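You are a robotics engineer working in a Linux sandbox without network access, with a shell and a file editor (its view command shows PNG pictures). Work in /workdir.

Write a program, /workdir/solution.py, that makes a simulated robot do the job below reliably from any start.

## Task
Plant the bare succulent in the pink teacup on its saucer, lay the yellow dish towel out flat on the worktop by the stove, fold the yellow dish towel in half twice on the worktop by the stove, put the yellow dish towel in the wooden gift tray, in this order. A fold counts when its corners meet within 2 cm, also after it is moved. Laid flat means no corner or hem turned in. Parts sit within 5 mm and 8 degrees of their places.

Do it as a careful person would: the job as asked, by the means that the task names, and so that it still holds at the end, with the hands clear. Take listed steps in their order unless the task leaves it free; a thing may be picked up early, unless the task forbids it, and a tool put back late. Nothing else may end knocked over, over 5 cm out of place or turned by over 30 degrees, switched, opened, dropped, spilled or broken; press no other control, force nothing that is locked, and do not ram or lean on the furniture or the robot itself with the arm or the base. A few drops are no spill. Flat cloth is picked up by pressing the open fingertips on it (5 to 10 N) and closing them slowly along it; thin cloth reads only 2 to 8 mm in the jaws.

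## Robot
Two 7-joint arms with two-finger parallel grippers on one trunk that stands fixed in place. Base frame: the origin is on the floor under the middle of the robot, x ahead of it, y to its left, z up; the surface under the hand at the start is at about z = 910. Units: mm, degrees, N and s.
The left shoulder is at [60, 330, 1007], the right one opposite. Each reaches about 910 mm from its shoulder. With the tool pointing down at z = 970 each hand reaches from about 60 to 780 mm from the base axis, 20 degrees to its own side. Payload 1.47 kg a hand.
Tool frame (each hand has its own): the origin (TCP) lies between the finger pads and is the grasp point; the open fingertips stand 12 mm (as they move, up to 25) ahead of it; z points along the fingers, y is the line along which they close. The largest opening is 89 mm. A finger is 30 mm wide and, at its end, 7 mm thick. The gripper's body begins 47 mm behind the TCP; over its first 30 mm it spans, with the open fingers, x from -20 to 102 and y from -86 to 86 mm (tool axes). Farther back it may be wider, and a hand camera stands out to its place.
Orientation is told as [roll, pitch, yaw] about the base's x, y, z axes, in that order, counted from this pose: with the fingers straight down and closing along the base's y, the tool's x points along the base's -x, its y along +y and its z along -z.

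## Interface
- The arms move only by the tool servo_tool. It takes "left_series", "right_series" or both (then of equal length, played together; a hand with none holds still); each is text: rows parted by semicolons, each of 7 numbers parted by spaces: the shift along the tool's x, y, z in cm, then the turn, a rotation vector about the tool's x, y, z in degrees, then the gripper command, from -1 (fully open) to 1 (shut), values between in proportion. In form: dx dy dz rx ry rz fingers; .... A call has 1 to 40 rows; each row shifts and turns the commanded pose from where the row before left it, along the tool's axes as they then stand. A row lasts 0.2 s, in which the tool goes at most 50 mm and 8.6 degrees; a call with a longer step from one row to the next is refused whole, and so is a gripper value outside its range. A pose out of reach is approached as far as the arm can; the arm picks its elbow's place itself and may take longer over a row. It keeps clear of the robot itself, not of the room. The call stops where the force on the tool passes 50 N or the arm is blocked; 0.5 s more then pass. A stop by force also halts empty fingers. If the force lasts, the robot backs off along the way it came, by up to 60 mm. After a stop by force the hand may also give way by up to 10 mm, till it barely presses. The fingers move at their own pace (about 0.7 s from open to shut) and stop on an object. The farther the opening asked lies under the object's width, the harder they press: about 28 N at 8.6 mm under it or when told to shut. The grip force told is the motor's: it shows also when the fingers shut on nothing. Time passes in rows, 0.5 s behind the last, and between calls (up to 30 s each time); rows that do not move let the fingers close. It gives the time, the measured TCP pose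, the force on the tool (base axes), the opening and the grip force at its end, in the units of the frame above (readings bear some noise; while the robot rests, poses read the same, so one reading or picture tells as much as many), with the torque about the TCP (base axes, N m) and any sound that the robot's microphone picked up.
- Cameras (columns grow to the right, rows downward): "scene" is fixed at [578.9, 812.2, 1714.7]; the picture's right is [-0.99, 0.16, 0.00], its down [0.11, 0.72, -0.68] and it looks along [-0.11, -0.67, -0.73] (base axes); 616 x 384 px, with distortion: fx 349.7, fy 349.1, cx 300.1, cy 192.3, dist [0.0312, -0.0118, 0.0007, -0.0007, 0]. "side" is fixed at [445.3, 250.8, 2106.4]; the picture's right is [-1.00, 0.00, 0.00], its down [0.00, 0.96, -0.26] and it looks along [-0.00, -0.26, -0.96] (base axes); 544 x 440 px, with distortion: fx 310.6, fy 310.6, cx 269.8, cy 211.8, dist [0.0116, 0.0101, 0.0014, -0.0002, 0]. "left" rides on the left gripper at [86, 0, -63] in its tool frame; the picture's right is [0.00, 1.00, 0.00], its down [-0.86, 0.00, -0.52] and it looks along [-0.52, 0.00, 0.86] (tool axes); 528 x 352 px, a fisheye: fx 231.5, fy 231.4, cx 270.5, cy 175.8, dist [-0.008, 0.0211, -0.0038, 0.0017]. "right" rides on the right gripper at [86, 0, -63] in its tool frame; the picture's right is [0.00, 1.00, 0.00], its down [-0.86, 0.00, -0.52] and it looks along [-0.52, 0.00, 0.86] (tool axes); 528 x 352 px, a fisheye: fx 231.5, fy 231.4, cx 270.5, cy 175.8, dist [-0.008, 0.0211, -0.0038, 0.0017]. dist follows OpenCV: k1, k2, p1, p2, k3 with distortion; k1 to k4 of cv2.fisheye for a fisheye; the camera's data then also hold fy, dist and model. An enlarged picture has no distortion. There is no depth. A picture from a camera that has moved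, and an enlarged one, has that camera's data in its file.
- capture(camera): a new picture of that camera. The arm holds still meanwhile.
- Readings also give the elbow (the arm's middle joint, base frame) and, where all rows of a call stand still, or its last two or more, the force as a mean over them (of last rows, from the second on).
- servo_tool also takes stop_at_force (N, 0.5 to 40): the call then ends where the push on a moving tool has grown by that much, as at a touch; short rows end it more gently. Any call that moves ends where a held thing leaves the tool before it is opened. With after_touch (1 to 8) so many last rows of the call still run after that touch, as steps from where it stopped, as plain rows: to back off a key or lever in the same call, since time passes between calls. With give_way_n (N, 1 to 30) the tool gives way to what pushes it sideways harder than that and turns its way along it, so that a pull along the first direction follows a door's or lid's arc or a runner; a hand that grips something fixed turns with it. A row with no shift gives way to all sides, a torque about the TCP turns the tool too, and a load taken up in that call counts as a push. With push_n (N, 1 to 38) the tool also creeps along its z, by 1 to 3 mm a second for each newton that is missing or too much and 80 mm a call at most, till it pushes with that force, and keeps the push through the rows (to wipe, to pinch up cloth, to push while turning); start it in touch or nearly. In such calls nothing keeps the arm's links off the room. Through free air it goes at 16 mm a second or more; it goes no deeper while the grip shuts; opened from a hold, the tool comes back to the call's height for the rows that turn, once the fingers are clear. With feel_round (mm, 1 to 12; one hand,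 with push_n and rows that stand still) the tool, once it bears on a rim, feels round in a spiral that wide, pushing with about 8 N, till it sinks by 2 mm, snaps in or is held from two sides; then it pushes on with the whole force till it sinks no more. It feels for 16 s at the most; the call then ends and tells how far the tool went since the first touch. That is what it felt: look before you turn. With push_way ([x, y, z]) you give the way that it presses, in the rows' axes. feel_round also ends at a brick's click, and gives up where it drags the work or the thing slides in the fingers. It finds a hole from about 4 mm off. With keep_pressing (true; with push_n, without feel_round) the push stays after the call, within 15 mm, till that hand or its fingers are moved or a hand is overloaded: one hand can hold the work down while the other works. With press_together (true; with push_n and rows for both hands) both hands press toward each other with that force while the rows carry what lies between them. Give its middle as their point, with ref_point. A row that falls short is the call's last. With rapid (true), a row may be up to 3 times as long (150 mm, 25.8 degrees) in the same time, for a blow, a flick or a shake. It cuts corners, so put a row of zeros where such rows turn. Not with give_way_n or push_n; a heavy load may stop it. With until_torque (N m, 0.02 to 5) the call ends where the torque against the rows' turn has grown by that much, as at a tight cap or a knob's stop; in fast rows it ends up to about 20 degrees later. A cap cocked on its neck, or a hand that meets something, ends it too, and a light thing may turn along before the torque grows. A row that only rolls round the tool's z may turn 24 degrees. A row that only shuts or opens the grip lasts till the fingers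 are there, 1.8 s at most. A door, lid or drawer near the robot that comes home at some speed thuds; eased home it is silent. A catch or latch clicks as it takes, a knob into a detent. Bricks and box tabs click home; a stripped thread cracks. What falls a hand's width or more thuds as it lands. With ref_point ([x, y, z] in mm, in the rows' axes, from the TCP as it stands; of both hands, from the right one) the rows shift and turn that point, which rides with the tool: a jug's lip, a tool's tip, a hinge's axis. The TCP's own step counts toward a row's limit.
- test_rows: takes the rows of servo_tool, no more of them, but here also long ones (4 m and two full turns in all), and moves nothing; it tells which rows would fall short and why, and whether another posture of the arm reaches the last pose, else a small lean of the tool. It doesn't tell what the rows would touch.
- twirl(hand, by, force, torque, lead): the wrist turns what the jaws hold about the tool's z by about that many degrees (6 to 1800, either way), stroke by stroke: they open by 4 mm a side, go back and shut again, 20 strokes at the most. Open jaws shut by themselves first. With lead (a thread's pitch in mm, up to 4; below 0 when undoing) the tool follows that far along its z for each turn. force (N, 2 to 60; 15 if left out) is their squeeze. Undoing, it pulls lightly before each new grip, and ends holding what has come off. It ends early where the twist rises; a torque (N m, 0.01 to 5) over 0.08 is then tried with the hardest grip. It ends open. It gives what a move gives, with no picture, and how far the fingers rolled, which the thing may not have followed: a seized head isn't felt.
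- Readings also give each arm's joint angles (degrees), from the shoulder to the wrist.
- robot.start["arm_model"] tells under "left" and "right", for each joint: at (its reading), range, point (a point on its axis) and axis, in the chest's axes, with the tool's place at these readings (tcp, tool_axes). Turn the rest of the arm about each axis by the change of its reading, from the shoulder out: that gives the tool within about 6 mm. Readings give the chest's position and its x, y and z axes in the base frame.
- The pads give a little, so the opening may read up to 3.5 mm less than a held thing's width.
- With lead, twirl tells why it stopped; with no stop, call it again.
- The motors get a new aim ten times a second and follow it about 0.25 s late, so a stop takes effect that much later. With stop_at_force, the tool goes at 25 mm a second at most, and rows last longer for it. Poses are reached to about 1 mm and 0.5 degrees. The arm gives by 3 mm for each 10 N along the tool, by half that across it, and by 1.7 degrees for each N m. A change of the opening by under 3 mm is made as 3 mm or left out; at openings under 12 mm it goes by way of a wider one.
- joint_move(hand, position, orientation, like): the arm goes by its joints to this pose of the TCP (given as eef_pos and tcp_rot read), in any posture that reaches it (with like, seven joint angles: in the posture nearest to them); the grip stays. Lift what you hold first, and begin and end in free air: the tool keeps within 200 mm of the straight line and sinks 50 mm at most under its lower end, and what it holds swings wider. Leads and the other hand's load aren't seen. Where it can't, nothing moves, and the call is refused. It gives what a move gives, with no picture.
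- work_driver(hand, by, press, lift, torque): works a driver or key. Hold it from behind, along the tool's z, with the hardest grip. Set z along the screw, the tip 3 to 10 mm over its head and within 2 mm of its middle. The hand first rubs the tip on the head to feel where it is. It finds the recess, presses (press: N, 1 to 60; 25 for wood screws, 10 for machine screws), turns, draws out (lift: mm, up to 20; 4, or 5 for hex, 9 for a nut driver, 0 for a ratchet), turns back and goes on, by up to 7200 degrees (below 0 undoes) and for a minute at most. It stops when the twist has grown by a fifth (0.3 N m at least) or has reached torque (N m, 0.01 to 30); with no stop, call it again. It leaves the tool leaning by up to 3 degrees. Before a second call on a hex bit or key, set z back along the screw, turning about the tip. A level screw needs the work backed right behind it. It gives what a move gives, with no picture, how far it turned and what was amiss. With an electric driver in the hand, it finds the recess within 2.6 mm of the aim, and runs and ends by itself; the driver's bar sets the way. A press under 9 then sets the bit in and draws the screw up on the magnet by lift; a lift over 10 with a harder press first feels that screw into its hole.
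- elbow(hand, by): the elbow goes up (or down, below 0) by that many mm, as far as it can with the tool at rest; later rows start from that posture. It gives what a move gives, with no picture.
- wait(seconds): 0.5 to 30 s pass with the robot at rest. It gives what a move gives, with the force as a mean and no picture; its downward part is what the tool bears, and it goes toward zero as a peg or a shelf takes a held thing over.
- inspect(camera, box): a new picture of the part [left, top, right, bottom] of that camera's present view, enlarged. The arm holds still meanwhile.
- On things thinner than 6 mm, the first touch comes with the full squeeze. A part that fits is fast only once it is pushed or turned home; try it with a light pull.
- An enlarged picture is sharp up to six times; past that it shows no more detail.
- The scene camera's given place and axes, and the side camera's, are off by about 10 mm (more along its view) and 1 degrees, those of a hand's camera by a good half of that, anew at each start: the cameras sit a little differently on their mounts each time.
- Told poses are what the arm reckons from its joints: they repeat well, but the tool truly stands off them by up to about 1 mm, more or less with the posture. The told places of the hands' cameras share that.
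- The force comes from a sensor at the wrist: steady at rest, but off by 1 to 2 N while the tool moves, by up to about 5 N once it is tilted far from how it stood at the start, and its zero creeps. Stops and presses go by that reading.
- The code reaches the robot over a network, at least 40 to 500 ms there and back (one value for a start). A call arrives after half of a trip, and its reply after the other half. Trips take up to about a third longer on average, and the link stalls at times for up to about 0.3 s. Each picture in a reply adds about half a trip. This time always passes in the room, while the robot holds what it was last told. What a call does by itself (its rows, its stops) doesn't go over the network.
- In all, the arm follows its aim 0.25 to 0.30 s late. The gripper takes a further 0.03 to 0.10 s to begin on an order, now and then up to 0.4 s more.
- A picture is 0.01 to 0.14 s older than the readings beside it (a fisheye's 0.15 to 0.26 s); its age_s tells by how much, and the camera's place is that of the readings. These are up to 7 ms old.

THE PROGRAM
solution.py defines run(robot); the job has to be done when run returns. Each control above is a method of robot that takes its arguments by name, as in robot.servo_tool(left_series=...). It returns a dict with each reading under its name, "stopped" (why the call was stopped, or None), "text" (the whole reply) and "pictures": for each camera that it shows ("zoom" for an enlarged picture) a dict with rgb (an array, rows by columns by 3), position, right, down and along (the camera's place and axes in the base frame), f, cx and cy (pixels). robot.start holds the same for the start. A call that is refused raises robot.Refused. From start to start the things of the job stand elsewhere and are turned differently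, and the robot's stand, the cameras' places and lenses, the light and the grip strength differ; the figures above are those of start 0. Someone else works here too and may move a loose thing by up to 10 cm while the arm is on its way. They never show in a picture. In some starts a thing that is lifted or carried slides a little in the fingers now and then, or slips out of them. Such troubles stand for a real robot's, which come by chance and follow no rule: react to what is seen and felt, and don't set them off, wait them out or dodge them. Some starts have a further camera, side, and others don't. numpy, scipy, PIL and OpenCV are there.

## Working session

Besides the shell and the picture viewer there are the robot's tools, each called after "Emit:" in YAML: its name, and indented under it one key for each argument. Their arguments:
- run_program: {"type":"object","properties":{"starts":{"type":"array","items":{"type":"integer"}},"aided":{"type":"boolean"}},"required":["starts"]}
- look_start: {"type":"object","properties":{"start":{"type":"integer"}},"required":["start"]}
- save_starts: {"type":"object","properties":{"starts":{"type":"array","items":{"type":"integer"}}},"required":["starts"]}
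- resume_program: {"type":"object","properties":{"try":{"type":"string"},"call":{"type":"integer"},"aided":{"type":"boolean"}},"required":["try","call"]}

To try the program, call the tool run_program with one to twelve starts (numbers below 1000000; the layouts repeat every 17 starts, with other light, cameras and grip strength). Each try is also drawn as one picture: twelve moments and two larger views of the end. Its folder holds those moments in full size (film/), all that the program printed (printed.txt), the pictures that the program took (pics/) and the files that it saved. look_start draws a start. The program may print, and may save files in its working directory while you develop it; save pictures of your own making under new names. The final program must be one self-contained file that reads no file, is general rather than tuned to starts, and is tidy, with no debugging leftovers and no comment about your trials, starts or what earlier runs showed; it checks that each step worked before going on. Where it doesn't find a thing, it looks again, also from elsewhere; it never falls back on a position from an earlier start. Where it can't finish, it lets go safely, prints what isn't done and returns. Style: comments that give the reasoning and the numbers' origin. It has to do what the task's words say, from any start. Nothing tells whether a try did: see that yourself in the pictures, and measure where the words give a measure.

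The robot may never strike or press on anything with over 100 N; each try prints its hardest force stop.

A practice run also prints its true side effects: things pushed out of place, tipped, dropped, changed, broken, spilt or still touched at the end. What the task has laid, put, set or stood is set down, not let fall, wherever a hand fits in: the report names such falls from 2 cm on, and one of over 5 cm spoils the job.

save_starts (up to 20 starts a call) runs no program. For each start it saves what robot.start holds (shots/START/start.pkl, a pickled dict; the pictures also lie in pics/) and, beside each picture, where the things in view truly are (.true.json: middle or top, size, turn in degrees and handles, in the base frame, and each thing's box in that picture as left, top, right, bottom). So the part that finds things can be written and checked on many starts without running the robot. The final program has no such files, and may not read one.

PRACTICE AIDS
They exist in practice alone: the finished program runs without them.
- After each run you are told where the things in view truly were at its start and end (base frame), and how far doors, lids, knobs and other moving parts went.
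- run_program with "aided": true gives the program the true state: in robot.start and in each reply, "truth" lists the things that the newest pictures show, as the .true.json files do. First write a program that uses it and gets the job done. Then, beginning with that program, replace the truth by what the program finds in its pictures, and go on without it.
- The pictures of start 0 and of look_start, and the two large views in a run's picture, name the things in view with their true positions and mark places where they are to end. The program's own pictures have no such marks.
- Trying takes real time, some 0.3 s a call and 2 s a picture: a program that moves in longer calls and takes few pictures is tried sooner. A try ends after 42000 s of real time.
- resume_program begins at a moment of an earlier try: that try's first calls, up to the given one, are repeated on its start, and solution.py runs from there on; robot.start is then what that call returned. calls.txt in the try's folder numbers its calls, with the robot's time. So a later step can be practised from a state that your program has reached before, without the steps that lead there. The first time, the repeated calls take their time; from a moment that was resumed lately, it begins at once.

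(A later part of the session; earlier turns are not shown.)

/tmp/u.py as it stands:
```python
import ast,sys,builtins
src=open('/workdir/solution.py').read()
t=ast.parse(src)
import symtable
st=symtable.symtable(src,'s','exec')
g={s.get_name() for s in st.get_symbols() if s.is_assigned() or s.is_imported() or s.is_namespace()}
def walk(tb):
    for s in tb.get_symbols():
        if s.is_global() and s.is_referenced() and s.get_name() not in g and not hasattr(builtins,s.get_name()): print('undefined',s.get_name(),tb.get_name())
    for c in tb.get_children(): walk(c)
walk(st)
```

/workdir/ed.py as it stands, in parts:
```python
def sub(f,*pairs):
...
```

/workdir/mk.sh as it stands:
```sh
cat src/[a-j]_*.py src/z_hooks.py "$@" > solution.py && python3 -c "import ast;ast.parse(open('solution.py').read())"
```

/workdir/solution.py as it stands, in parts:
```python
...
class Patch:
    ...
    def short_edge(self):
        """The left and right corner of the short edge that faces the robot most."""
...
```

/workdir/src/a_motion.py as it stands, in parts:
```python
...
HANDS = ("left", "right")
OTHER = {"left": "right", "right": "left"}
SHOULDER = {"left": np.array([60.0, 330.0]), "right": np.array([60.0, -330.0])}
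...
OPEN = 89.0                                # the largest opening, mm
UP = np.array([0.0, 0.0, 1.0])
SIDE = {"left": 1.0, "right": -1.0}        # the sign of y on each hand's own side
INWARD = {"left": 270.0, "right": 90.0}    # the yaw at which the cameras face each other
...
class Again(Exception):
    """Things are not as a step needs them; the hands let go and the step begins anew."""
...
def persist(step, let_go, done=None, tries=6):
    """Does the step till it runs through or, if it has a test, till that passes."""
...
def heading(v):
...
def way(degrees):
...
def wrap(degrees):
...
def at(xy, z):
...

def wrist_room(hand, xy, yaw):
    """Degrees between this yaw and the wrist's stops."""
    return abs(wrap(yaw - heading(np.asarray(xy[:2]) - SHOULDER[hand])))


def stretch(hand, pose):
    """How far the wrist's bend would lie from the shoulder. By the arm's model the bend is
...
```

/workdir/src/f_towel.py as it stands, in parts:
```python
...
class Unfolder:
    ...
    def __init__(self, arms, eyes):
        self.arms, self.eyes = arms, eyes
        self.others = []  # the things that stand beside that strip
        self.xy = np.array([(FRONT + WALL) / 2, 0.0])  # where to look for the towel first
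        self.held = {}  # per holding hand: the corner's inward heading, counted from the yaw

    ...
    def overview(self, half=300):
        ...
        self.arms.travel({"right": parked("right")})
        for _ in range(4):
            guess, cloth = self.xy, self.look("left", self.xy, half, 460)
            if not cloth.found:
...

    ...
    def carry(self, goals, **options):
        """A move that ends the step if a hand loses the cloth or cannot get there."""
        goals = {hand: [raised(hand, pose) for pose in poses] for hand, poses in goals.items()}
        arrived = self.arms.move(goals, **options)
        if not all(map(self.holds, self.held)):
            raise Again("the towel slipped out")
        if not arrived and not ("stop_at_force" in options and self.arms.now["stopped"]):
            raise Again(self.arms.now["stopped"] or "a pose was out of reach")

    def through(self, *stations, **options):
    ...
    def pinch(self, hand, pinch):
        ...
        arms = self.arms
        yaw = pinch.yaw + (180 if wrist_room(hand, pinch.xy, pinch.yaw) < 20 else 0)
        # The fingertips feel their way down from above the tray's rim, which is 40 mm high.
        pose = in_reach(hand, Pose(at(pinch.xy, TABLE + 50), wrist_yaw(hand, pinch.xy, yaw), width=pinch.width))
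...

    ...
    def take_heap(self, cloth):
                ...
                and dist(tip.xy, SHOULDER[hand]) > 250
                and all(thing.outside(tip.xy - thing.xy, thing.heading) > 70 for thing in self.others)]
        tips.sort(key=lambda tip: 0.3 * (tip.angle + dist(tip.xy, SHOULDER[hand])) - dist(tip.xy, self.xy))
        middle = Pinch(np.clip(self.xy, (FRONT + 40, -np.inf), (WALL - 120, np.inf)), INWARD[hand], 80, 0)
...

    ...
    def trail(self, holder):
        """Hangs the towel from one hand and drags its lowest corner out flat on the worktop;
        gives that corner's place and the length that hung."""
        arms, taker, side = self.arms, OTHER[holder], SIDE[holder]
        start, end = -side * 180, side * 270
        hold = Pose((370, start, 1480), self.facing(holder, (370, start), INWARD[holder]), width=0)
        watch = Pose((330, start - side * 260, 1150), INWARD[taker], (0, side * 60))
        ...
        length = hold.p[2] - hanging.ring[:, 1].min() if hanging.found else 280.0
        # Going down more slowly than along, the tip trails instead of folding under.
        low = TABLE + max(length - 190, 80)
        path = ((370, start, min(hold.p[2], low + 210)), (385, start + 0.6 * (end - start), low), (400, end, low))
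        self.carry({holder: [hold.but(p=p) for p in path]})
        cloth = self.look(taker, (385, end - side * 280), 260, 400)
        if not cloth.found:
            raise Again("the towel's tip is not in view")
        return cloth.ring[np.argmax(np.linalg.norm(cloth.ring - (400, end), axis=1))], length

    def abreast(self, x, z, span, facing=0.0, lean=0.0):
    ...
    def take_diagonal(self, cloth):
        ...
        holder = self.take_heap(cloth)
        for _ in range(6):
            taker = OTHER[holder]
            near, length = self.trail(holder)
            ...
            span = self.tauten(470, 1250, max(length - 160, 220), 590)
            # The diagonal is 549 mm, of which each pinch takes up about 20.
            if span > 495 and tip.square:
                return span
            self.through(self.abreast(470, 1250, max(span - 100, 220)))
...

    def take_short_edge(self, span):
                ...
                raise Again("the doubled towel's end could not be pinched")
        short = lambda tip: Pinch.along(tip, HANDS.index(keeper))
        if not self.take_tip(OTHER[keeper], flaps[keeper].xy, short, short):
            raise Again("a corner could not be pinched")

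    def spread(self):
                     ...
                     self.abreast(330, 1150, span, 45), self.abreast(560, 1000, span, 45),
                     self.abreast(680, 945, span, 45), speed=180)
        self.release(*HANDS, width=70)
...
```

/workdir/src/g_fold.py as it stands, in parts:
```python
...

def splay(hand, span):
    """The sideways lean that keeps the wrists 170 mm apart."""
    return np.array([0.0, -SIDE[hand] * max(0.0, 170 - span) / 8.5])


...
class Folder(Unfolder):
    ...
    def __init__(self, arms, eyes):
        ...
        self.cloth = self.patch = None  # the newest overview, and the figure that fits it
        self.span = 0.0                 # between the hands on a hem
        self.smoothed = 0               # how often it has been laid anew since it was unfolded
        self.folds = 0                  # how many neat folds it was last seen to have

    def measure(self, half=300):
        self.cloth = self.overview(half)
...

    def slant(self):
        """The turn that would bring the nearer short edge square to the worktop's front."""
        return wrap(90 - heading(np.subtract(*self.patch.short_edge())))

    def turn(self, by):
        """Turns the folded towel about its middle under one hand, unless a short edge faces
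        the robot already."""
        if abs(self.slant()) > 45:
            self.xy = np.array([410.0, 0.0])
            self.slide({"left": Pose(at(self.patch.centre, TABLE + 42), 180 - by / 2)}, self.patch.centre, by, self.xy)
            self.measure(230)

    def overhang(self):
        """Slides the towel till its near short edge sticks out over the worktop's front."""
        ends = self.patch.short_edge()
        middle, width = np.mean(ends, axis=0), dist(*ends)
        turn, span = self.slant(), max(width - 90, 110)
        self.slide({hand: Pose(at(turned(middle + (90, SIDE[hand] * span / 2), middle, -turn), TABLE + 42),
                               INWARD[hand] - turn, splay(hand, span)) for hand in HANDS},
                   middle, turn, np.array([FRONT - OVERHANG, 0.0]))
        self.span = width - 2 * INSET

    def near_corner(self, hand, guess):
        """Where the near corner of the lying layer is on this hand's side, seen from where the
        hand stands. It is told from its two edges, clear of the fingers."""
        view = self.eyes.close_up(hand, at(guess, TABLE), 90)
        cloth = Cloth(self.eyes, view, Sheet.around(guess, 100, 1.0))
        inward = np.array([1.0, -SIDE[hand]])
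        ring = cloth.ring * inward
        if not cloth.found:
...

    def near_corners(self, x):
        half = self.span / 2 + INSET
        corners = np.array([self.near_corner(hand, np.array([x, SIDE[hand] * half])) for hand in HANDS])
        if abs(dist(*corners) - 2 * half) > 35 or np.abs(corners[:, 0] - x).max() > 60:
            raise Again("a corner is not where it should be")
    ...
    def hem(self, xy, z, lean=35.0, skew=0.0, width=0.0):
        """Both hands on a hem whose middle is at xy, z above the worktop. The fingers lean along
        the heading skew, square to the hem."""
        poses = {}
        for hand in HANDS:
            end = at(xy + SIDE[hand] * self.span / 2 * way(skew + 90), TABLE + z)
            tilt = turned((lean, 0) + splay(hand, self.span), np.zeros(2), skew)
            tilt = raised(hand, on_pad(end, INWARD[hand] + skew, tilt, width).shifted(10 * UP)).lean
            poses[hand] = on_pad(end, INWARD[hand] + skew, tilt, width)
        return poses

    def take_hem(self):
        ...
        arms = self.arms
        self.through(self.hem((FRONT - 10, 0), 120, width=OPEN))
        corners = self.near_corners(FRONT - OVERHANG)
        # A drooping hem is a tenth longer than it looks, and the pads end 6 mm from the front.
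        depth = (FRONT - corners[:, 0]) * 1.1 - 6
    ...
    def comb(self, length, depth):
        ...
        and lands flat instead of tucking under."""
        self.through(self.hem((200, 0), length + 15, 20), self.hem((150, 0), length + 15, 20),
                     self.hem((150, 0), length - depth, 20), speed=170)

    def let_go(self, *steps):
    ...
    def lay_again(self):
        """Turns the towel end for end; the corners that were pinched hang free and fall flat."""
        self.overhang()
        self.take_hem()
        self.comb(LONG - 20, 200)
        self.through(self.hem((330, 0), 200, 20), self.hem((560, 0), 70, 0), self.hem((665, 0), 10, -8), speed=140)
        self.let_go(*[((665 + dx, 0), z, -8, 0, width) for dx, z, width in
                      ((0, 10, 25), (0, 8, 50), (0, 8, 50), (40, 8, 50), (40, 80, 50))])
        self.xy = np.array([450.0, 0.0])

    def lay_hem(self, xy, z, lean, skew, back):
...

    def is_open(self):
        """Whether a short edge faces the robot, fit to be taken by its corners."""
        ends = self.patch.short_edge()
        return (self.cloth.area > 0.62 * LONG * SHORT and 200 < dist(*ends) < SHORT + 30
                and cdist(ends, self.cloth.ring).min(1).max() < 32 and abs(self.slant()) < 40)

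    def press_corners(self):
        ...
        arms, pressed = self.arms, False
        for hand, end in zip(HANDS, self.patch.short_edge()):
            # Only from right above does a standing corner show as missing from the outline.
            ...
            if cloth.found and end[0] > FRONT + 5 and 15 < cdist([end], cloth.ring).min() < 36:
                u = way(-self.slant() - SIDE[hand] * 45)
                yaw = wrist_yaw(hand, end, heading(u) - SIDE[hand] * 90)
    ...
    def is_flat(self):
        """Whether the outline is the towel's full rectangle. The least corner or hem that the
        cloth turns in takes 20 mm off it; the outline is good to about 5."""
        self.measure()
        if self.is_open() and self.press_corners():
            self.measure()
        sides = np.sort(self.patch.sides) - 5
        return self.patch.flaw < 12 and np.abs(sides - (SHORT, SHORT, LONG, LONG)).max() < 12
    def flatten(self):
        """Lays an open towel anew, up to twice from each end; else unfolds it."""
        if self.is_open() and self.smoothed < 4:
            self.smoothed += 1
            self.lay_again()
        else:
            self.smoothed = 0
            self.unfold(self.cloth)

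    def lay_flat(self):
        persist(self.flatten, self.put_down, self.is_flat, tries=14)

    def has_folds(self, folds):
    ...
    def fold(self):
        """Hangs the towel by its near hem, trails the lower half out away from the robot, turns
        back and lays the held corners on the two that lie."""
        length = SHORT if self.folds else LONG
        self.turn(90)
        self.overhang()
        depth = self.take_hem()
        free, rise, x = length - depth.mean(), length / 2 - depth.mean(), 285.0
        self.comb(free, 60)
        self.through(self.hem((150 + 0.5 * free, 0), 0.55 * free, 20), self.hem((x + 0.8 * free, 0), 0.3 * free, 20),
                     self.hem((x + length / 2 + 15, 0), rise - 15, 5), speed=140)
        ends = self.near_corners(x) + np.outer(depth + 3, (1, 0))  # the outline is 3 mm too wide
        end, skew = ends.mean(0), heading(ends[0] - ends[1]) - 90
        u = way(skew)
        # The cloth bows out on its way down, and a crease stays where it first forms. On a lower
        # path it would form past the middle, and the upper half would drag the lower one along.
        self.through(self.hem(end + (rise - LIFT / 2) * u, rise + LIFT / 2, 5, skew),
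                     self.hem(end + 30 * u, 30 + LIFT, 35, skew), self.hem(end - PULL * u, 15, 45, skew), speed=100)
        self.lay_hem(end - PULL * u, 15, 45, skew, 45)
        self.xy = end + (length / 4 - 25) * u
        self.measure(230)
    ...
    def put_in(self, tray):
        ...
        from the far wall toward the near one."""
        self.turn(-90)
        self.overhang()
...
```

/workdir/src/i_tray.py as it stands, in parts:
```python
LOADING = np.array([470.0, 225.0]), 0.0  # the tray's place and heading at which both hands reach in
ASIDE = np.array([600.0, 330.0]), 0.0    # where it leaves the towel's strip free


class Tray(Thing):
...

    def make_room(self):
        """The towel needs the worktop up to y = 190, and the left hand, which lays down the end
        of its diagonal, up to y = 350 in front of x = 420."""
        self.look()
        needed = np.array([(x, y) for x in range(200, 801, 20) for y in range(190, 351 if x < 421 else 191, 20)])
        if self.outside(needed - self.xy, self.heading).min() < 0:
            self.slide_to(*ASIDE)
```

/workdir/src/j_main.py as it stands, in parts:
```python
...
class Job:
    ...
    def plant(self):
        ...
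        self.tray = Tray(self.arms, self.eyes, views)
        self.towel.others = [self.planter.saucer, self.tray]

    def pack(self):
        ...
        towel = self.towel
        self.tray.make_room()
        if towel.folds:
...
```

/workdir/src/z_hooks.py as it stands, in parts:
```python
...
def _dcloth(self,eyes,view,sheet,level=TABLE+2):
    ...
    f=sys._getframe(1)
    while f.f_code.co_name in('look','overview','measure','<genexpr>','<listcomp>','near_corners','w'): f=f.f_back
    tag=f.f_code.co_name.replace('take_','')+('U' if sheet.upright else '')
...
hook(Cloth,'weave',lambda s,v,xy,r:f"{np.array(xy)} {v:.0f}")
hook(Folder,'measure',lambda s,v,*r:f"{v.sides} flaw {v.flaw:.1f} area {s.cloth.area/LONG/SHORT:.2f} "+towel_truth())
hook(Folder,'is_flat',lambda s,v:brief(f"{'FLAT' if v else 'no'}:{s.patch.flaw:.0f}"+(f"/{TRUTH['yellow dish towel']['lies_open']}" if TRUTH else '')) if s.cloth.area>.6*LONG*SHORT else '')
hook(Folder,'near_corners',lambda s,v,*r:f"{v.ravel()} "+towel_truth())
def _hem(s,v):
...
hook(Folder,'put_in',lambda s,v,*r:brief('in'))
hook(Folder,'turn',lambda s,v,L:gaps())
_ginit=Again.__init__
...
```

View /workdir/v/m.png

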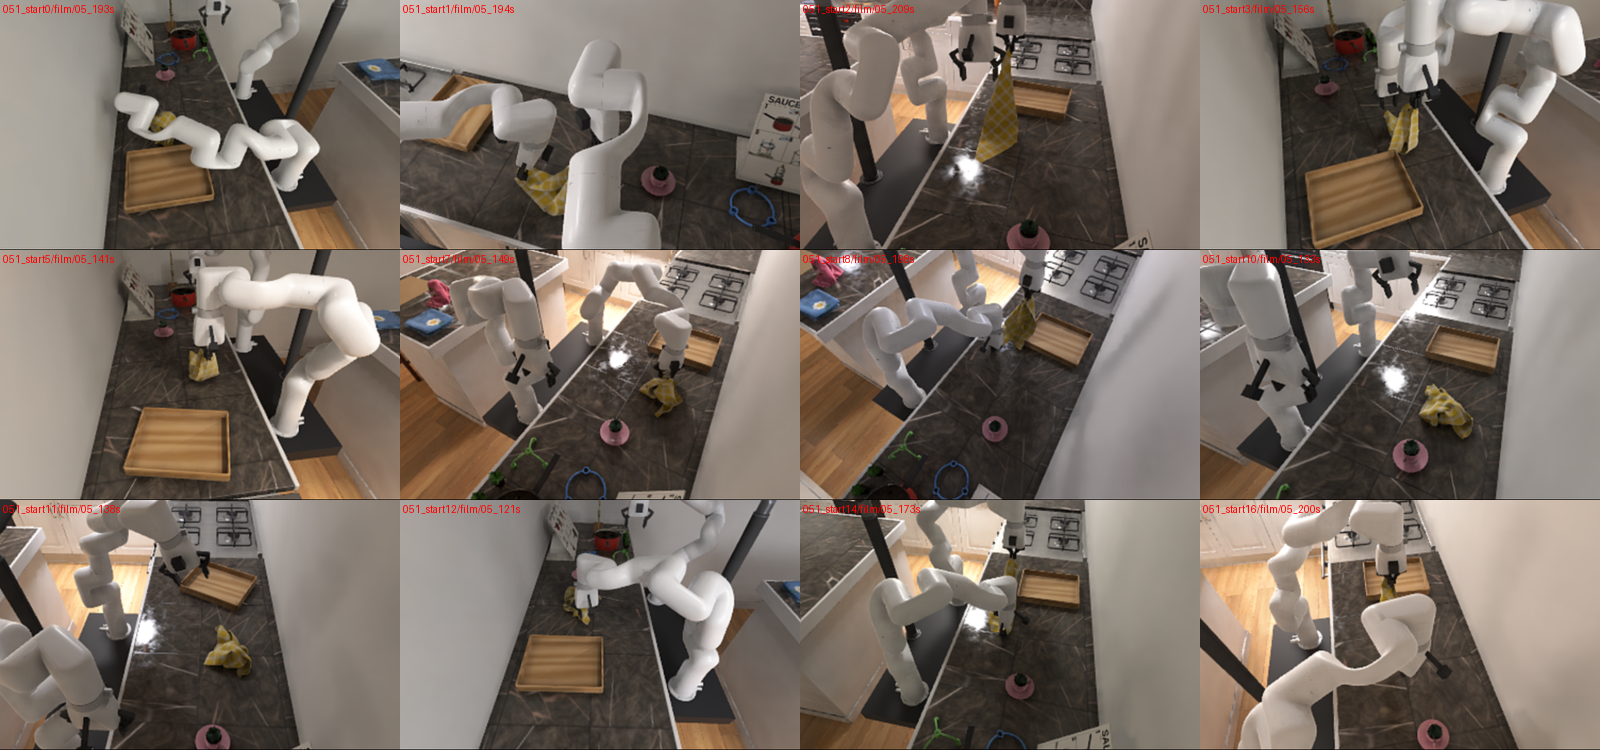

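```bash
cd /workdir && cat > /tmp/e1.py <<'EOF'
import sys; sys.path.insert(0,'/workdir')
from ed import sub
sub('src/a_motion.py',('''def wrist_room(hand, xy, yaw):
    """Degrees between this yaw and the wrist's stops."""
    return abs(wrap(yaw - heading(np.asarray(xy[:2]) - SHOULDER[hand])))


''',''))
sub('src/f_towel.py',
('''        self.others = []  # the things that stand beside that strip
''','''        self.others = {}  # the things that stand beside that strip, and how wide a berth each needs
'''),
('''        """A move that ends the step if a hand loses the cloth or cannot get there."""
        goals = {hand: [raised(hand, pose) for pose in poses] for hand, poses in goals.items()}
        arrived = self.arms.move(goals, **options)
        if not all(map(self.holds, self.held)):
            raise Again("the towel slipped out")
        if not arrived and not ("stop_at_force" in options and self.arms.now["stopped"]):
            raise Again(self.arms.now["stopped"] or "a pose was out of reach")
''','''        """A move that ends the step if a hand loses the cloth or does not get near its goal."""
        arms = self.arms
        goals = {hand: [raised(hand, pose) for pose in poses] for hand, poses in goals.items()}
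        arms.move(goals, **options)
        stopped = arms.now["stopped"]
        if not all(map(self.holds, self.held)):
            raise Again("the towel slipped out")
        if stopped and "stop_at_force" not in options:
            raise Again(stopped)
        if not stopped and any(dist(arms.place(hand), poses[-1].p) > 25 for hand, poses in goals.items()):
            raise Again("a pose was out of reach")
'''),
('''        yaw = pinch.yaw + (180 if wrist_room(hand, pinch.xy, pinch.yaw) < 20 else 0)
''','''        # Of the two ways round, the one that leaves the wrist room to face the other hand later.
        from_stop = SIDE[hand] * (heading(pinch.xy - SHOULDER[hand]) - pinch.yaw) % 360
        yaw = pinch.yaw + (0 if 20 < from_stop < 240 else 180)
'''),
('''                and all(thing.outside(tip.xy - thing.xy, thing.heading) > 70 for thing in self.others)]
''','''                and all(thing.outside(Pinch.across(tip).xy - thing.xy, thing.heading) > berth
                        for thing, berth in self.others.items())]
'''),
('''        """Hangs the towel from one hand and drags its lowest corner out flat on the worktop;
        gives that corner's place and the length that hung."""
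        arms, taker, side = self.arms, OTHER[holder], SIDE[holder]
        start, end = -side * 180, side * 270
''','''        """Hangs the towel from one hand, lets it down beyond the worktop's front and draws it up
        over that edge, which combs its lowest corner out flat; gives that corner's place and the
        length that hung."""
        arms, taker, side = self.arms, OTHER[holder], SIDE[holder]
        start = -side * 180
'''),
('''        # Going down more slowly than along, the tip trails instead of folding under.
        low = TABLE + max(length - 190, 80)
        path = ((370, start, min(hold.p[2], low + 210)), (385, start + 0.6 * (end - start), low), (400, end, low))
        self.carry({holder: [hold.but(p=p) for p in path]})
        cloth = self.look(taker, (385, end - side * 280), 260, 400)
        if not cloth.found:
            raise Again("the towel's tip is not in view")
        return cloth.ring[np.argmax(np.linalg.norm(cloth.ring - (400, end), axis=1))], length
''','''        over, u, low = np.array([135, -side * 40]), way(side * 32), TABLE + max(length - 190, 80)
        station = lambda along, z: Pose(at(over + along * u, z), self.facing(holder, over, heading(-u)), width=0)
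        self.carry({holder: [station(0, min(TABLE + length + 40, 1480)), station(0, low + 60), station(470, low)]})
        # With 190 mm to spare, the tip lies about 280 mm behind the hand.
        for along in (470, 530):
            cloth = self.look(taker, over + (along - 250) * u, 260, 400)
            if not cloth.found:
                break
            tip = cloth.ring[np.argmin(cloth.ring @ u)]
            if tip[0] > FRONT + 45:
                return tip, length
            self.carry({holder: [station(530, low + 40)]})
        raise Again("the towel's tip did not come up on the worktop")
'''),
('''        for _ in range(6):
            taker = OTHER[holder]''','''        for _ in range(4):
            taker = OTHER[holder]'''),
('''            # The diagonal is 549 mm, of which each pinch takes up about 20.
            if span > 495 and tip.square:
''','''            # The diagonal is 549 mm, of which each pinch takes up about 20. A tip that is not
            # square may be a fold beside the corner, so more is asked of it.
            if span > (495 if tip.square else 520):
'''),
('''        short = lambda tip: Pinch.along(tip, HANDS.index(keeper))
        if not self.take_tip(OTHER[keeper], flaps[keeper].xy, short, short):
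''','''        # Closing along the long hem, the jaws raise their pleat along the edge that is held, where
        # it pulls out again. Along the towel's side it would topple into a flap.
        hem = 1 - HANDS.index(keeper)
        if not self.take_tip(OTHER[keeper], flaps[keeper].xy, lambda tip: Pinch.along(tip, hem),
                             lambda tip: Pinch.along(tip, 1 - hem)):
'''),
('self.abreast(680, 945, span, 45)','self.abreast(672, 945, span, 45)'),
)

sub('src/g_fold.py',
('''def splay(hand, span):
    """The sideways lean that keeps the wrists 170 mm apart."""
    return np.array([0.0, -SIDE[hand] * max(0.0, 170 - span) / 8.5])
''','''def splay(hand, out):
    """The sideways lean of a hand this far out on its own side. It keeps the wrist, 250 mm behind
    the fingertips, from 85 to 150 mm out: clear of the other wrist and of its own shoulder."""
    return np.array([0.0, SIDE[hand] * np.degrees((out - np.clip(out, 85, 150)) / 250)])
'''),
('''        self.span = 0.0                 # between the hands on a hem
        self.smoothed = 0               # how often it has been laid anew since it was unfolded
''','''        self.span = 0.0                 # between the hands on a hem
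        self.lane = 0.0                 # the y at which it fits crosswise between tray and saucer
        self.smoothed = 0               # how often it has been laid anew or turned since it was unfolded
        self.relaid = 0                 # how often it has been laid anew since it was turned
'''),
('''    def slant(self):
        """The turn that would bring the nearer short edge square to the worktop's front."""
        return wrap(90 - heading(np.subtract(*self.patch.short_edge())))

    def turn(self, by):
        """Turns the folded towel about its middle under one hand, unless a short edge faces
        the robot already."""
        if abs(self.slant()) > 45:
            self.xy = np.array([410.0, 0.0])
            self.slide({"left": Pose(at(self.patch.centre, TABLE + 42), 180 - by / 2)}, self.patch.centre, by, self.xy)
            self.measure(230)

    def overhang(self):
        """Slides the towel till its near short edge sticks out over the worktop's front."""
        ends = self.patch.short_edge()
        middle, width = np.mean(ends, axis=0), dist(*ends)
        turn, span = self.slant(), max(width - 90, 110)
        self.slide({hand: Pose(at(turned(middle + (90, SIDE[hand] * span / 2), middle, -turn), TABLE + 42),
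                               INWARD[hand] - turn, splay(hand, span)) for hand in HANDS},
                   middle, turn, np.array([FRONT - OVERHANG, 0.0]))
        self.span = width - 2 * INSET

    def near_corner(self, hand, guess):
        """Where the near corner of the lying layer is on this hand's side, seen from where the
        hand stands. It is told from its two edges, clear of the fingers."""
        view = self.eyes.close_up(hand, at(guess, TABLE), 90)
        cloth = Cloth(self.eyes, view, Sheet.around(guess, 100, 1.0))
        inward = np.array([1.0, -SIDE[hand]])
''','''    def turn_open(self, by):
        """Turns the open towel under both hands. Crosswise it lies close to the worktop's front,
        where its corners pass the tray and the saucer."""
        centre = self.patch.centre
        self.xy = np.array([450.0, 0.0] if self.patch.crosswise else [355.0, self.lane])
        self.slide({hand: Pose(at(centre + SIDE[hand] * 110 * way(90 - by / 2), TABLE + 42),
                               INWARD[hand] - by / 2 - SIDE[hand] * 25) for hand in HANDS}, centre, by, self.xy)

    def turn_folded(self, by):
        """Turns the folded towel under one hand, unless a short side faces the robot already."""
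        if self.patch.crosswise:
            self.xy = np.array([410.0, 0.0])
            self.slide({"left": Pose(at(self.patch.centre, TABLE + 42), 180 - by / 2)}, self.patch.centre, by, self.xy)
            self.measure(230)

    @property
    def y(self):
        return self.lane if self.patch.crosswise else 0.0

    def overhang(self):
        """Slides the towel till its front hem sticks out over the worktop's front."""
        ends, turn = self.patch.hems[0], self.patch.slant
        middle, width = ends.mean(0), dist(*ends)
        out = np.clip(width / 2 - 45, 55, 140)
        self.slide({hand: Pose(at(turned(middle + (90, SIDE[hand] * out), middle, -turn), TABLE + 42),
                               INWARD[hand] - turn, splay(hand, out)) for hand in HANDS},
                   middle, turn, np.array([FRONT - OVERHANG, self.y]))
        self.span = width - 2 * INSET

    def corner(self, hand, guess, sense):
        """The lying layer's corner on this hand's side, seen from where the hand stands: the near
        one (sense 1) or the far one (-1). It is told from its two edges, clear of the fingers."""
        view = self.eyes.close_up(hand, at(guess, TABLE), 90)
        cloth = Cloth(self.eyes, view, Sheet.around(guess, 100, 1.0))
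        inward = np.array([sense, -SIDE[hand]])
'''),
('''    def near_corners(self, x):
        half = self.span / 2 + INSET
        corners = np.array([self.near_corner(hand, np.array([x, SIDE[hand] * half])) for hand in HANDS])
''','''    def corners(self, x, sense=1):
        half = self.span / 2 + INSET
        corners = np.array([self.corner(hand, np.array([x, self.y + SIDE[hand] * half]), sense) for hand in HANDS])
'''),
('''        the heading skew, square to the hem."""
        poses = {}
        for hand in HANDS:
            end = at(xy + SIDE[hand] * self.span / 2 * way(skew + 90), TABLE + z)
            tilt = turned((lean, 0) + splay(hand, self.span), np.zeros(2), skew)
            tilt = raised(hand, on_pad(end, INWARD[hand] + skew, tilt, width).shifted(10 * UP)).lean
            poses[hand] = on_pad(end, INWARD[hand] + skew, tilt, width)
        return poses
''','''        the heading skew, square to the hem. On a long hem the cameras ride on the inside, where
        they meet neither the shoulders nor the succulent."""
        poses = {}
        for hand in HANDS:
            end = at(xy + SIDE[hand] * self.span / 2 * way(skew + 90), TABLE + z)
            yaw = INWARD[OTHER[hand] if self.patch.crosswise else hand] + skew
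            tilt = turned((lean, 0) + splay(hand, self.span / 2 + SIDE[hand] * self.y), np.zeros(2), skew)
            tilt = raised(hand, on_pad(end, yaw, tilt, width).shifted(10 * UP)).lean
            poses[hand] = on_pad(end, yaw, tilt, width)
        return poses
'''),
('''        self.through(self.hem((FRONT - 10, 0), 120, width=OPEN))
        corners = self.near_corners(FRONT - OVERHANG)
''','''        self.through(self.hem((FRONT - 10, self.y), 120, width=OPEN))
        corners = self.corners(FRONT - OVERHANG)
'''),
('''        self.through(self.hem((200, 0), length + 15, 20), self.hem((150, 0), length + 15, 20),
                     self.hem((150, 0), length - depth, 20), speed=170)
''','''        self.through(*[self.hem((x, self.y), z, 20) for x, z in
                       ((200, length + 15), (150, length + 15), (150, length - depth))], speed=170)
'''),
('''        """Turns the towel end for end; the corners that were pinched hang free and fall flat."""
        self.overhang()
        self.take_hem()
        self.comb(LONG - 20, 200)
        self.through(self.hem((330, 0), 200, 20), self.hem((560, 0), 70, 0), self.hem((665, 0), 10, -8), speed=140)
        self.let_go(*[((665 + dx, 0), z, -8, 0, width) for dx, z, width in
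                      ((0, 10, 25), (0, 8, 50), (0, 8, 50), (40, 8, 50), (40, 80, 50))])
        self.xy = np.array([450.0, 0.0])
''','''        """Turns the towel end for end; what was turned in at the far end hangs free and falls flat."""
        length = SHORT if self.patch.crosswise else LONG
        far, low = FRONT + length + 17, 13 if self.patch.crosswise else 8  # splayed fingers need more height
        self.overhang()
        self.take_hem()
        self.comb(length - 20, 0.44 * length)
        self.through(*[self.hem((far - back * length, self.y), low + 2 + up * length, lean)
                       for back, up, lean in ((0.74, 0.42, 20), (0.23, 0.13, 0), (0, 0, -8))], speed=140)
        self.let_go(*[((far + on, self.y), low + up, -8, 0, width) for on, up, width in
                      ((0, 2, 25), (0, 0, 50), (0, 0, 50), (40, 0, 50), (40, 72, 50))])
        self.xy = np.array([far + 12 - length / 2, self.y])
'''),
('''    def is_open(self):
        """Whether a short edge faces the robot, fit to be taken by its corners."""
        ends = self.patch.short_edge()
        return (self.cloth.area > 0.62 * LONG * SHORT and 200 < dist(*ends) < SHORT + 30
                and cdist(ends, self.cloth.ring).min(1).max() < 32 and abs(self.slant()) < 40)
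''','''    def whole_hems(self):
        """For the front, right, far and left side of a towel that is at least half open, whether it
        is as long as a hem. A flap along a neighbouring side takes 30 mm or more off it."""
        limits = np.roll([(SHORT - 23, SHORT + 30), (LONG - 50, LONG + 30)] * 2, int(self.patch.crosswise), 0)
        return [self.cloth.area > LONG * SHORT / 2 and low < dist(*hem) < high
                for hem, (low, high) in zip(self.patch.hems, limits)]
'''),
('zip(HANDS, self.patch.short_edge()):','zip(HANDS, self.patch.hems[0]):'),
('way(-self.slant() - SIDE[hand] * 45)','way(-self.patch.slant - SIDE[hand] * 45)'),
('''        """Whether the outline is the towel's full rectangle. The least corner or hem that the
        cloth turns in takes 20 mm off it; the outline is good to about 5."""
        self.measure()
        if self.is_open() and self.press_corners():
            self.measure()
''','''        """Whether the outline is the towel's full rectangle, lengthwise. The least corner or hem
        that the cloth turns in takes 20 mm off it; the outline is good to about 5."""
        if self.measure().crosswise:
            return False
        if self.whole_hems()[0] and self.press_corners():
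            self.measure()
'''),
('''        """Lays an open towel anew, up to twice from each end; else unfolds it."""
        if self.is_open() and self.smoothed < 4:
            self.smoothed += 1
            self.lay_again()
        else:
            self.smoothed = 0
            self.unfold(self.cloth)

    def lay_flat(self):
        persist(self.flatten, self.put_down, self.is_flat, tries=14)
''','''        """Lays the towel anew by a whole hem, which is first turned to the front; a flap along a
        long side opens only when it hangs crosswise. A towel with no whole hem is unfolded."""
        front, right, far, left = self.whole_hems()
        enough = (1 if right and left else 2) if self.patch.crosswise else 3
        self.smoothed += 1
        if self.smoothed > 10 or not (front or right or far or left):
            self.smoothed = self.relaid = 0
            self.unfold(self.cloth)
        elif front and self.relaid < enough:
            self.relaid += 1
            self.lay_again()
        else:
            self.relaid = 0
            self.turn_open(90 if left and (self.patch.crosswise or not right) else -90)

    def lay_flat(self):
        persist(self.flatten, self.put_down, self.is_flat, tries=30)
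'''),
('''        """Hangs the towel by its near hem, trails the lower half out away from the robot, turns
        back and lays the held corners on the two that lie."""
        length = SHORT if self.folds else LONG
        self.turn(90)
        self.overhang()
        depth = self.take_hem()
        free, rise, x = length - depth.mean(), length / 2 - depth.mean(), 285.0
        self.comb(free, 60)
        self.through(self.hem((150 + 0.5 * free, 0), 0.55 * free, 20), self.hem((x + 0.8 * free, 0), 0.3 * free, 20),
                     self.hem((x + length / 2 + 15, 0), rise - 15, 5), speed=140)
        ends = self.near_corners(x) + np.outer(depth + 3, (1, 0))  # the outline is 3 mm too wide
        end, skew = ends.mean(0), heading(ends[0] - ends[1]) - 90
        u = way(skew)
''','''        """Takes the front hem and lays its corners on the two that lie. The open towel's far end is
        too far for that, so it is first hung and trailed out, and the fold comes back toward the
        robot. The second fold goes straight over, which leaves the lying layers on each other."""
        self.turn_folded(90)
        self.overhang()
        depth = self.take_hem()
        length, x, sense = (SHORT, 455, -1) if self.folds else (LONG, 285, 1)
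        free, rise = length - depth.mean(), length / 2 - depth.mean()
        if not self.folds:
            self.comb(free, 60)
            self.through(self.hem((150 + 0.5 * free, 0), 0.55 * free, 20),
                         self.hem((x + 0.8 * free, 0), 0.3 * free, 20), speed=140)
        self.through(self.hem((x + sense * (length / 2 + 15), 0), rise - 15, 5 * sense), speed=140)
        ends = self.corners(x, sense) + np.outer(depth + 3, (sense, 0))  # the outline is 3 mm too wide
        end, skew = ends.mean(0), heading(ends[0] - ends[1]) - 90
        u = sense * way(skew)
'''),
('''        self.through(self.hem(end + (rise - LIFT / 2) * u, rise + LIFT / 2, 5, skew),
                     self.hem(end + 30 * u, 30 + LIFT, 35, skew), self.hem(end - PULL * u, 15, 45, skew), speed=100)
        self.lay_hem(end - PULL * u, 15, 45, skew, 45)
''','''        self.through(*[self.hem(end + to_go * u, z, lean * sense, skew) for to_go, z, lean in
                       ((rise - LIFT / 2, rise + LIFT / 2, 5), (30, 30 + LIFT, 35), (-PULL, 15, 45))], speed=100)
        self.lay_hem(end - PULL * u, 15, 45 * sense, skew, 45 * sense)
'''),
('self.turn(-90)','self.turn_folded(-90)'),
)
sub('src/i_tray.py',
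('''ASIDE = np.array([600.0, 330.0]), 0.0    # where it leaves the towel's strip free
''',''),
('''    def make_room(self):
        """The towel needs the worktop up to y = 190, and the left hand, which lays down the end
        of its diagonal, up to y = 350 in front of x = 420."""
        self.look()
        needed = np.array([(x, y) for x in range(200, 801, 20) for y in range(190, 351 if x < 421 else 191, 20)])
        if self.outside(needed - self.xy, self.heading).min() < 0:
            self.slide_to(*ASIDE)
''','''    def make_room(self, lane):
        """The towel needs the worktop up to half its length from its lane, and the left hand,
        which lays down the end of its diagonal, up to y = 350 in front of x = 420."""
        self.look()
        edge = lane + LONG / 2
        needed = np.array([(x, y) for x in range(200, 801, 20) for y in np.linspace(edge, 350 if x < 421 else edge, 8)])
        if self.outside(needed - self.xy, self.heading).min() < 0:
            self.slide_to(np.array([635.0, max(edge + 140, self.home[0][1])]), 0.0)
'''))
sub('src/j_main.py',
('''        self.towel.others = [self.planter.saucer, self.tray]
''','''        # The hand's body passes over the tray's rim, but not over the succulent.
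        self.towel.others = {self.tray: 45, self.planter.plant: 120}
        self.towel.lane = np.clip(self.planter.saucer.xy[1] + 65 + LONG / 2, -40, 10)
'''),
('self.tray.make_room()','self.tray.make_room(towel.lane)'))
sub('src/z_hooks.py',
("'near_corners','w')","'corners','w')"),
("hook(Folder,'near_corners'","hook(Folder,'corners'"),
("hook(Folder,'turn',lambda s,v,L:gaps())","hook(Folder,'turn_folded',lambda s,v,L:gaps())\nhook(Folder,'turn_open',lambda s,v,L:brief(f'TURN{L}'))\nhook(Folder,'lay_again',lambda s,v:brief('relay'+'X'*int(s.patch.crosswise)))"),
("""f"{v.sides} flaw {v.flaw:.1f} area""","""f"{v.sides} hems {[int(dist(*h)) for h in v.hems]} X{int(v.crosswise)} sl{v.slant:.0f} flaw {v.flaw:.1f} area"""),
)
EOF
python3 /tmp/e1.py && sh mk.sh && python3 /tmp/u.py; cat src/e32.py; cat src/e31.py
```

```text
CAP[0]=1000
def main(robot):
    a,eyes,tw=resumed(robot,CAL)
    tray=Tray(a,eyes,()) if False else Tray.__new__(Tray)
    Thing.__init__(tray,"gift tray", wood, 40, (160, 125)); tray.arms,tray.eyes=a,eyes; tray.xy=np.array([600.,330]); tray.home=np.array([552.,305]),-27.
    a.call('capture',camera='scene'); m=corners()[:,:2].mean(0)
    tw.slide({h:Pose(at(m+(-100,SIDE[h]*110),TABLE+42),INWARD[h]) for h in HANDS},m,0,m+(40,0)); tw.xy=m+(40,0)
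    pack_towel(tw,tray,['x'])
run=wrapped(main)
def T(tag,cam='left'):
    a.call('capture',camera='scene'); print(tag,'#',NCALL[0],towel_truth()); return corners()
def reset(hand):
    pose=a.aim[hand]; out=heading(pose.p[:2]-SHOULDER[hand]); t=a.now['clock']; j=a.now[hand+'_joint angles']
    like=[-SIDE[hand]*out,0,0,90,0,90,SIDE[hand]*(pose.yaw-out-180)]
    try: a.call('joint_move',hand=hand,position=a.now[hand+'_eef_pos'],orientation=a.now[hand+'_tcp_rot'],like=[float(v) for v in like])
    except Exception as e: print('refused',e)
    a.aim[hand]=a.measured(hand,pose.width); print('reset',hand,j,'>',a.now[hand+'_joint angles'],round(a.now['clock']-t,1),a.aim[hand].p-pose.p,a.aim[hand].yaw-pose.yaw)
def main(robot):
    global a,eyes,tw
    a,eyes,tw=resumed(robot,CAL)
    C=T('start'); m=C[:,:2].mean(0)
    tw.slide({h:Pose(at(m+(-100,SIDE[h]*110),TABLE+42),INWARD[h]) for h in HANDS},m,0,m+(90,0))
    a.travel({'left':Pose((330,100,1100),270)})
    for press,secs in((1.5,0.5),(7,8)):
        C=T('before'); u=unit(C[1,:2]-C[2,:2]); v=np.array([-u[1],u[0]]); b=unit(u+v)
        ideal=C[2,:2]+C[0,:2]-C[1,:2]; print('ideal',ideal)
        P=lambda d,z:Pose(at(ideal+d*b,TABLE+24.3+z),wrist_yaw('right',ideal,heading(b)+90),width=0)
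        a.travel({'right':P(48,45)}); a.move({'right':[P(48,18),P(22,15),P(15,8)]},speed=40); T('tipped'); a.touch('right',15)
        a.move({'right':a.aim['right'].shifted(-press*UP)}); a.call('wait',seconds=secs); print(a.force('right')); T('pressed')
        a.move({'right':a.aim['right'].shifted(55*UP)}); T('lifted')
        a.call('wait',seconds=3); T('later')
run=wrapped(main)
```

```bash
cd /workdir && cat > src/e33.py <<'EOF'
def main(robot):
    a=Arms(robot); eyes=Eyes(a); tw=Folder(a,eyes)
    class P: crosswise=True; slant=0.0; centre=np.array([450.,0])
    tw.patch=P; tw.holds=lambda h:True
    _m=Arms.move
    def mv(self,goals,*r,**k):
        ok=_m(self,goals,*r,**k)
        g={h:(v[-1] if isinstance(v,list) else v) for h,v in goals.items()}
        log(ok,{h:(v.p,round(v.yaw),v.lean,round(dist(self.place(h),v.p)),self.now[h+'_joint angles'],self.now[h+'_elbow']) for h,v in g.items()}, self.now['stopped'])
        return ok
    Arms.move=mv
    tw.corners=lambda x,s=1: np.array([[x,tw.y+228],[x,tw.y-228]])
    for lane in (-40.,):
        tw.lane=lane; tw.span=406
        a.travel({h:Pose((261,lane+SIDE[h]*140,TABLE+100),INWARD[h]) for h in HANDS})
        try:
            tw.take_hem(); tw.span=406
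            a.call('capture',camera='scene'); a.call('capture',camera='right')
            tw.comb(295,140)
            tw.through(tw.hem((330,lane),200,10))
        except Again as e: print('again',e)
    P.crosswise=False; tw.held={}
    for by,c,g in((-90,(450,0),(355,-40)),(90,(370,-40),(450,0))):
        c=np.array(c,float); g=np.array(g,float)
        poses={h:Pose(at(c+SIDE[h]*110*way(90-by/2),TABLE+130),INWARD[h]-by/2-SIDE[h]*25) for h in HANDS}
        a.travel(poses)
        a.move({h:[p.but(p=at(turned(p.p,c,by*s)+s*(g-c),p.p[2]),yaw=p.yaw+by*s) for s in np.linspace(0,1,4)] for h,p in poses.items()})
    tw.span=181
    a.travel({h:Pose((300,SIDE[h]*110,TABLE+200),INWARD[h]) for h in HANDS})
    for x,z,l in((282,120,-5),(400,100,-35),(450,90,-45),(500,120,-45)): tw.through(tw.hem((x,0),z,l))
    a.travel({'right':parked('right')})
    over,u=np.array([135,-40.]),way(32)
    tw.carry({'left':[Pose((370,-180,1480),270,width=0)]})
    for al,z in((0,1470),(0,1300),(0,1060),(470,1240),(530,1280)): tw.carry({'left':[Pose(at(over+al*u,z),212,width=0)]})
run=wrapped(main)
EOF
sh mk.sh src/e33.py
```

```text
(no output)
```

Emit:
run_program:
  starts: [16]
  aided: true

```text
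start 16: the program ran to its end; ended at 85 s after 30 calls; force stops 0; side effects: none; picture: runs/052_start16/film.png
truly, at the start (base frame, mm): small pink saucer middle [427.0, -133.0, 919.0], turned 146.0 degrees; pink teacup middle [688.0, -170.0, 936.0], turned -91.0 degrees; bare succulent middle [637.0, -277.0, 945.0], turned -174.0 degrees; yellow dish towel middle [699.0, 71.0, 936.0], its own corners [[565.0, 125.0, 931.0], [665.0, 151.0, 926.0], [776.0, -11.0, 911.0], [623.0, 106.0, 959.0]], 18% lying open; worktop by the stove top [510.0, 50.0, 910.0], turned -90.0 degrees; tray top [542.0, 518.0, 917.0], turned -92.0 degrees; green trellis dome middle [308.0, -500.0, 948.0], turned -90.0 degrees; sweet pea seedling middle [257.0, -620.0, 951.0], turned -90.0 degrees; sweet pea seedling middle [257.0, -692.0, 951.0], turned -90.0 degrees; old red saucepan middle [402.0, -625.0, 962.0], turned -90.0 degrees; sweet pea seedling middle [257.0, -764.0, 951.0], turned -90.0 degrees; blue trellis hoop middle [526.0, -500.0, 918.0], turned -90.0 degrees; beaded cane middle [462.0, -845.0, 1060.0], turned -90.0 degrees
truly, at the end (base frame, mm): small pink saucer middle [427.0, -133.0, 919.0], turned 146.0 degrees; pink teacup middle [688.0, -170.0, 936.0], turned -91.0 degrees; bare succulent middle [637.0, -277.0, 945.0], turned -174.0 degrees; yellow dish towel middle [699.0, 71.0, 936.0], its own corners [[565.0, 125.0, 931.0], [665.0, 151.0, 926.0], [776.0, -11.0, 911.0], [623.0, 106.0, 959.0]], 18% lying open; worktop by the stove top [510.0, 50.0, 910.0], turned -90.0 degrees; tray top [542.0, 518.0, 917.0], turned -92.0 degrees; green trellis dome middle [308.0, -500.0, 948.0], turned -90.0 degrees; sweet pea seedling middle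 [257.0, -620.0, 951.0], turned -90.0 degrees; blue trellis hoop middle [526.0, -500.0, 918.0], turned -90.0 degrees; sweet pea seedling middle [257.0, -692.0, 951.0], turned -90.0 degrees; old red saucepan middle [402.0, -625.0, 962.0], turned -90.0 degrees
 end[67/103/69] t85 rt134
```

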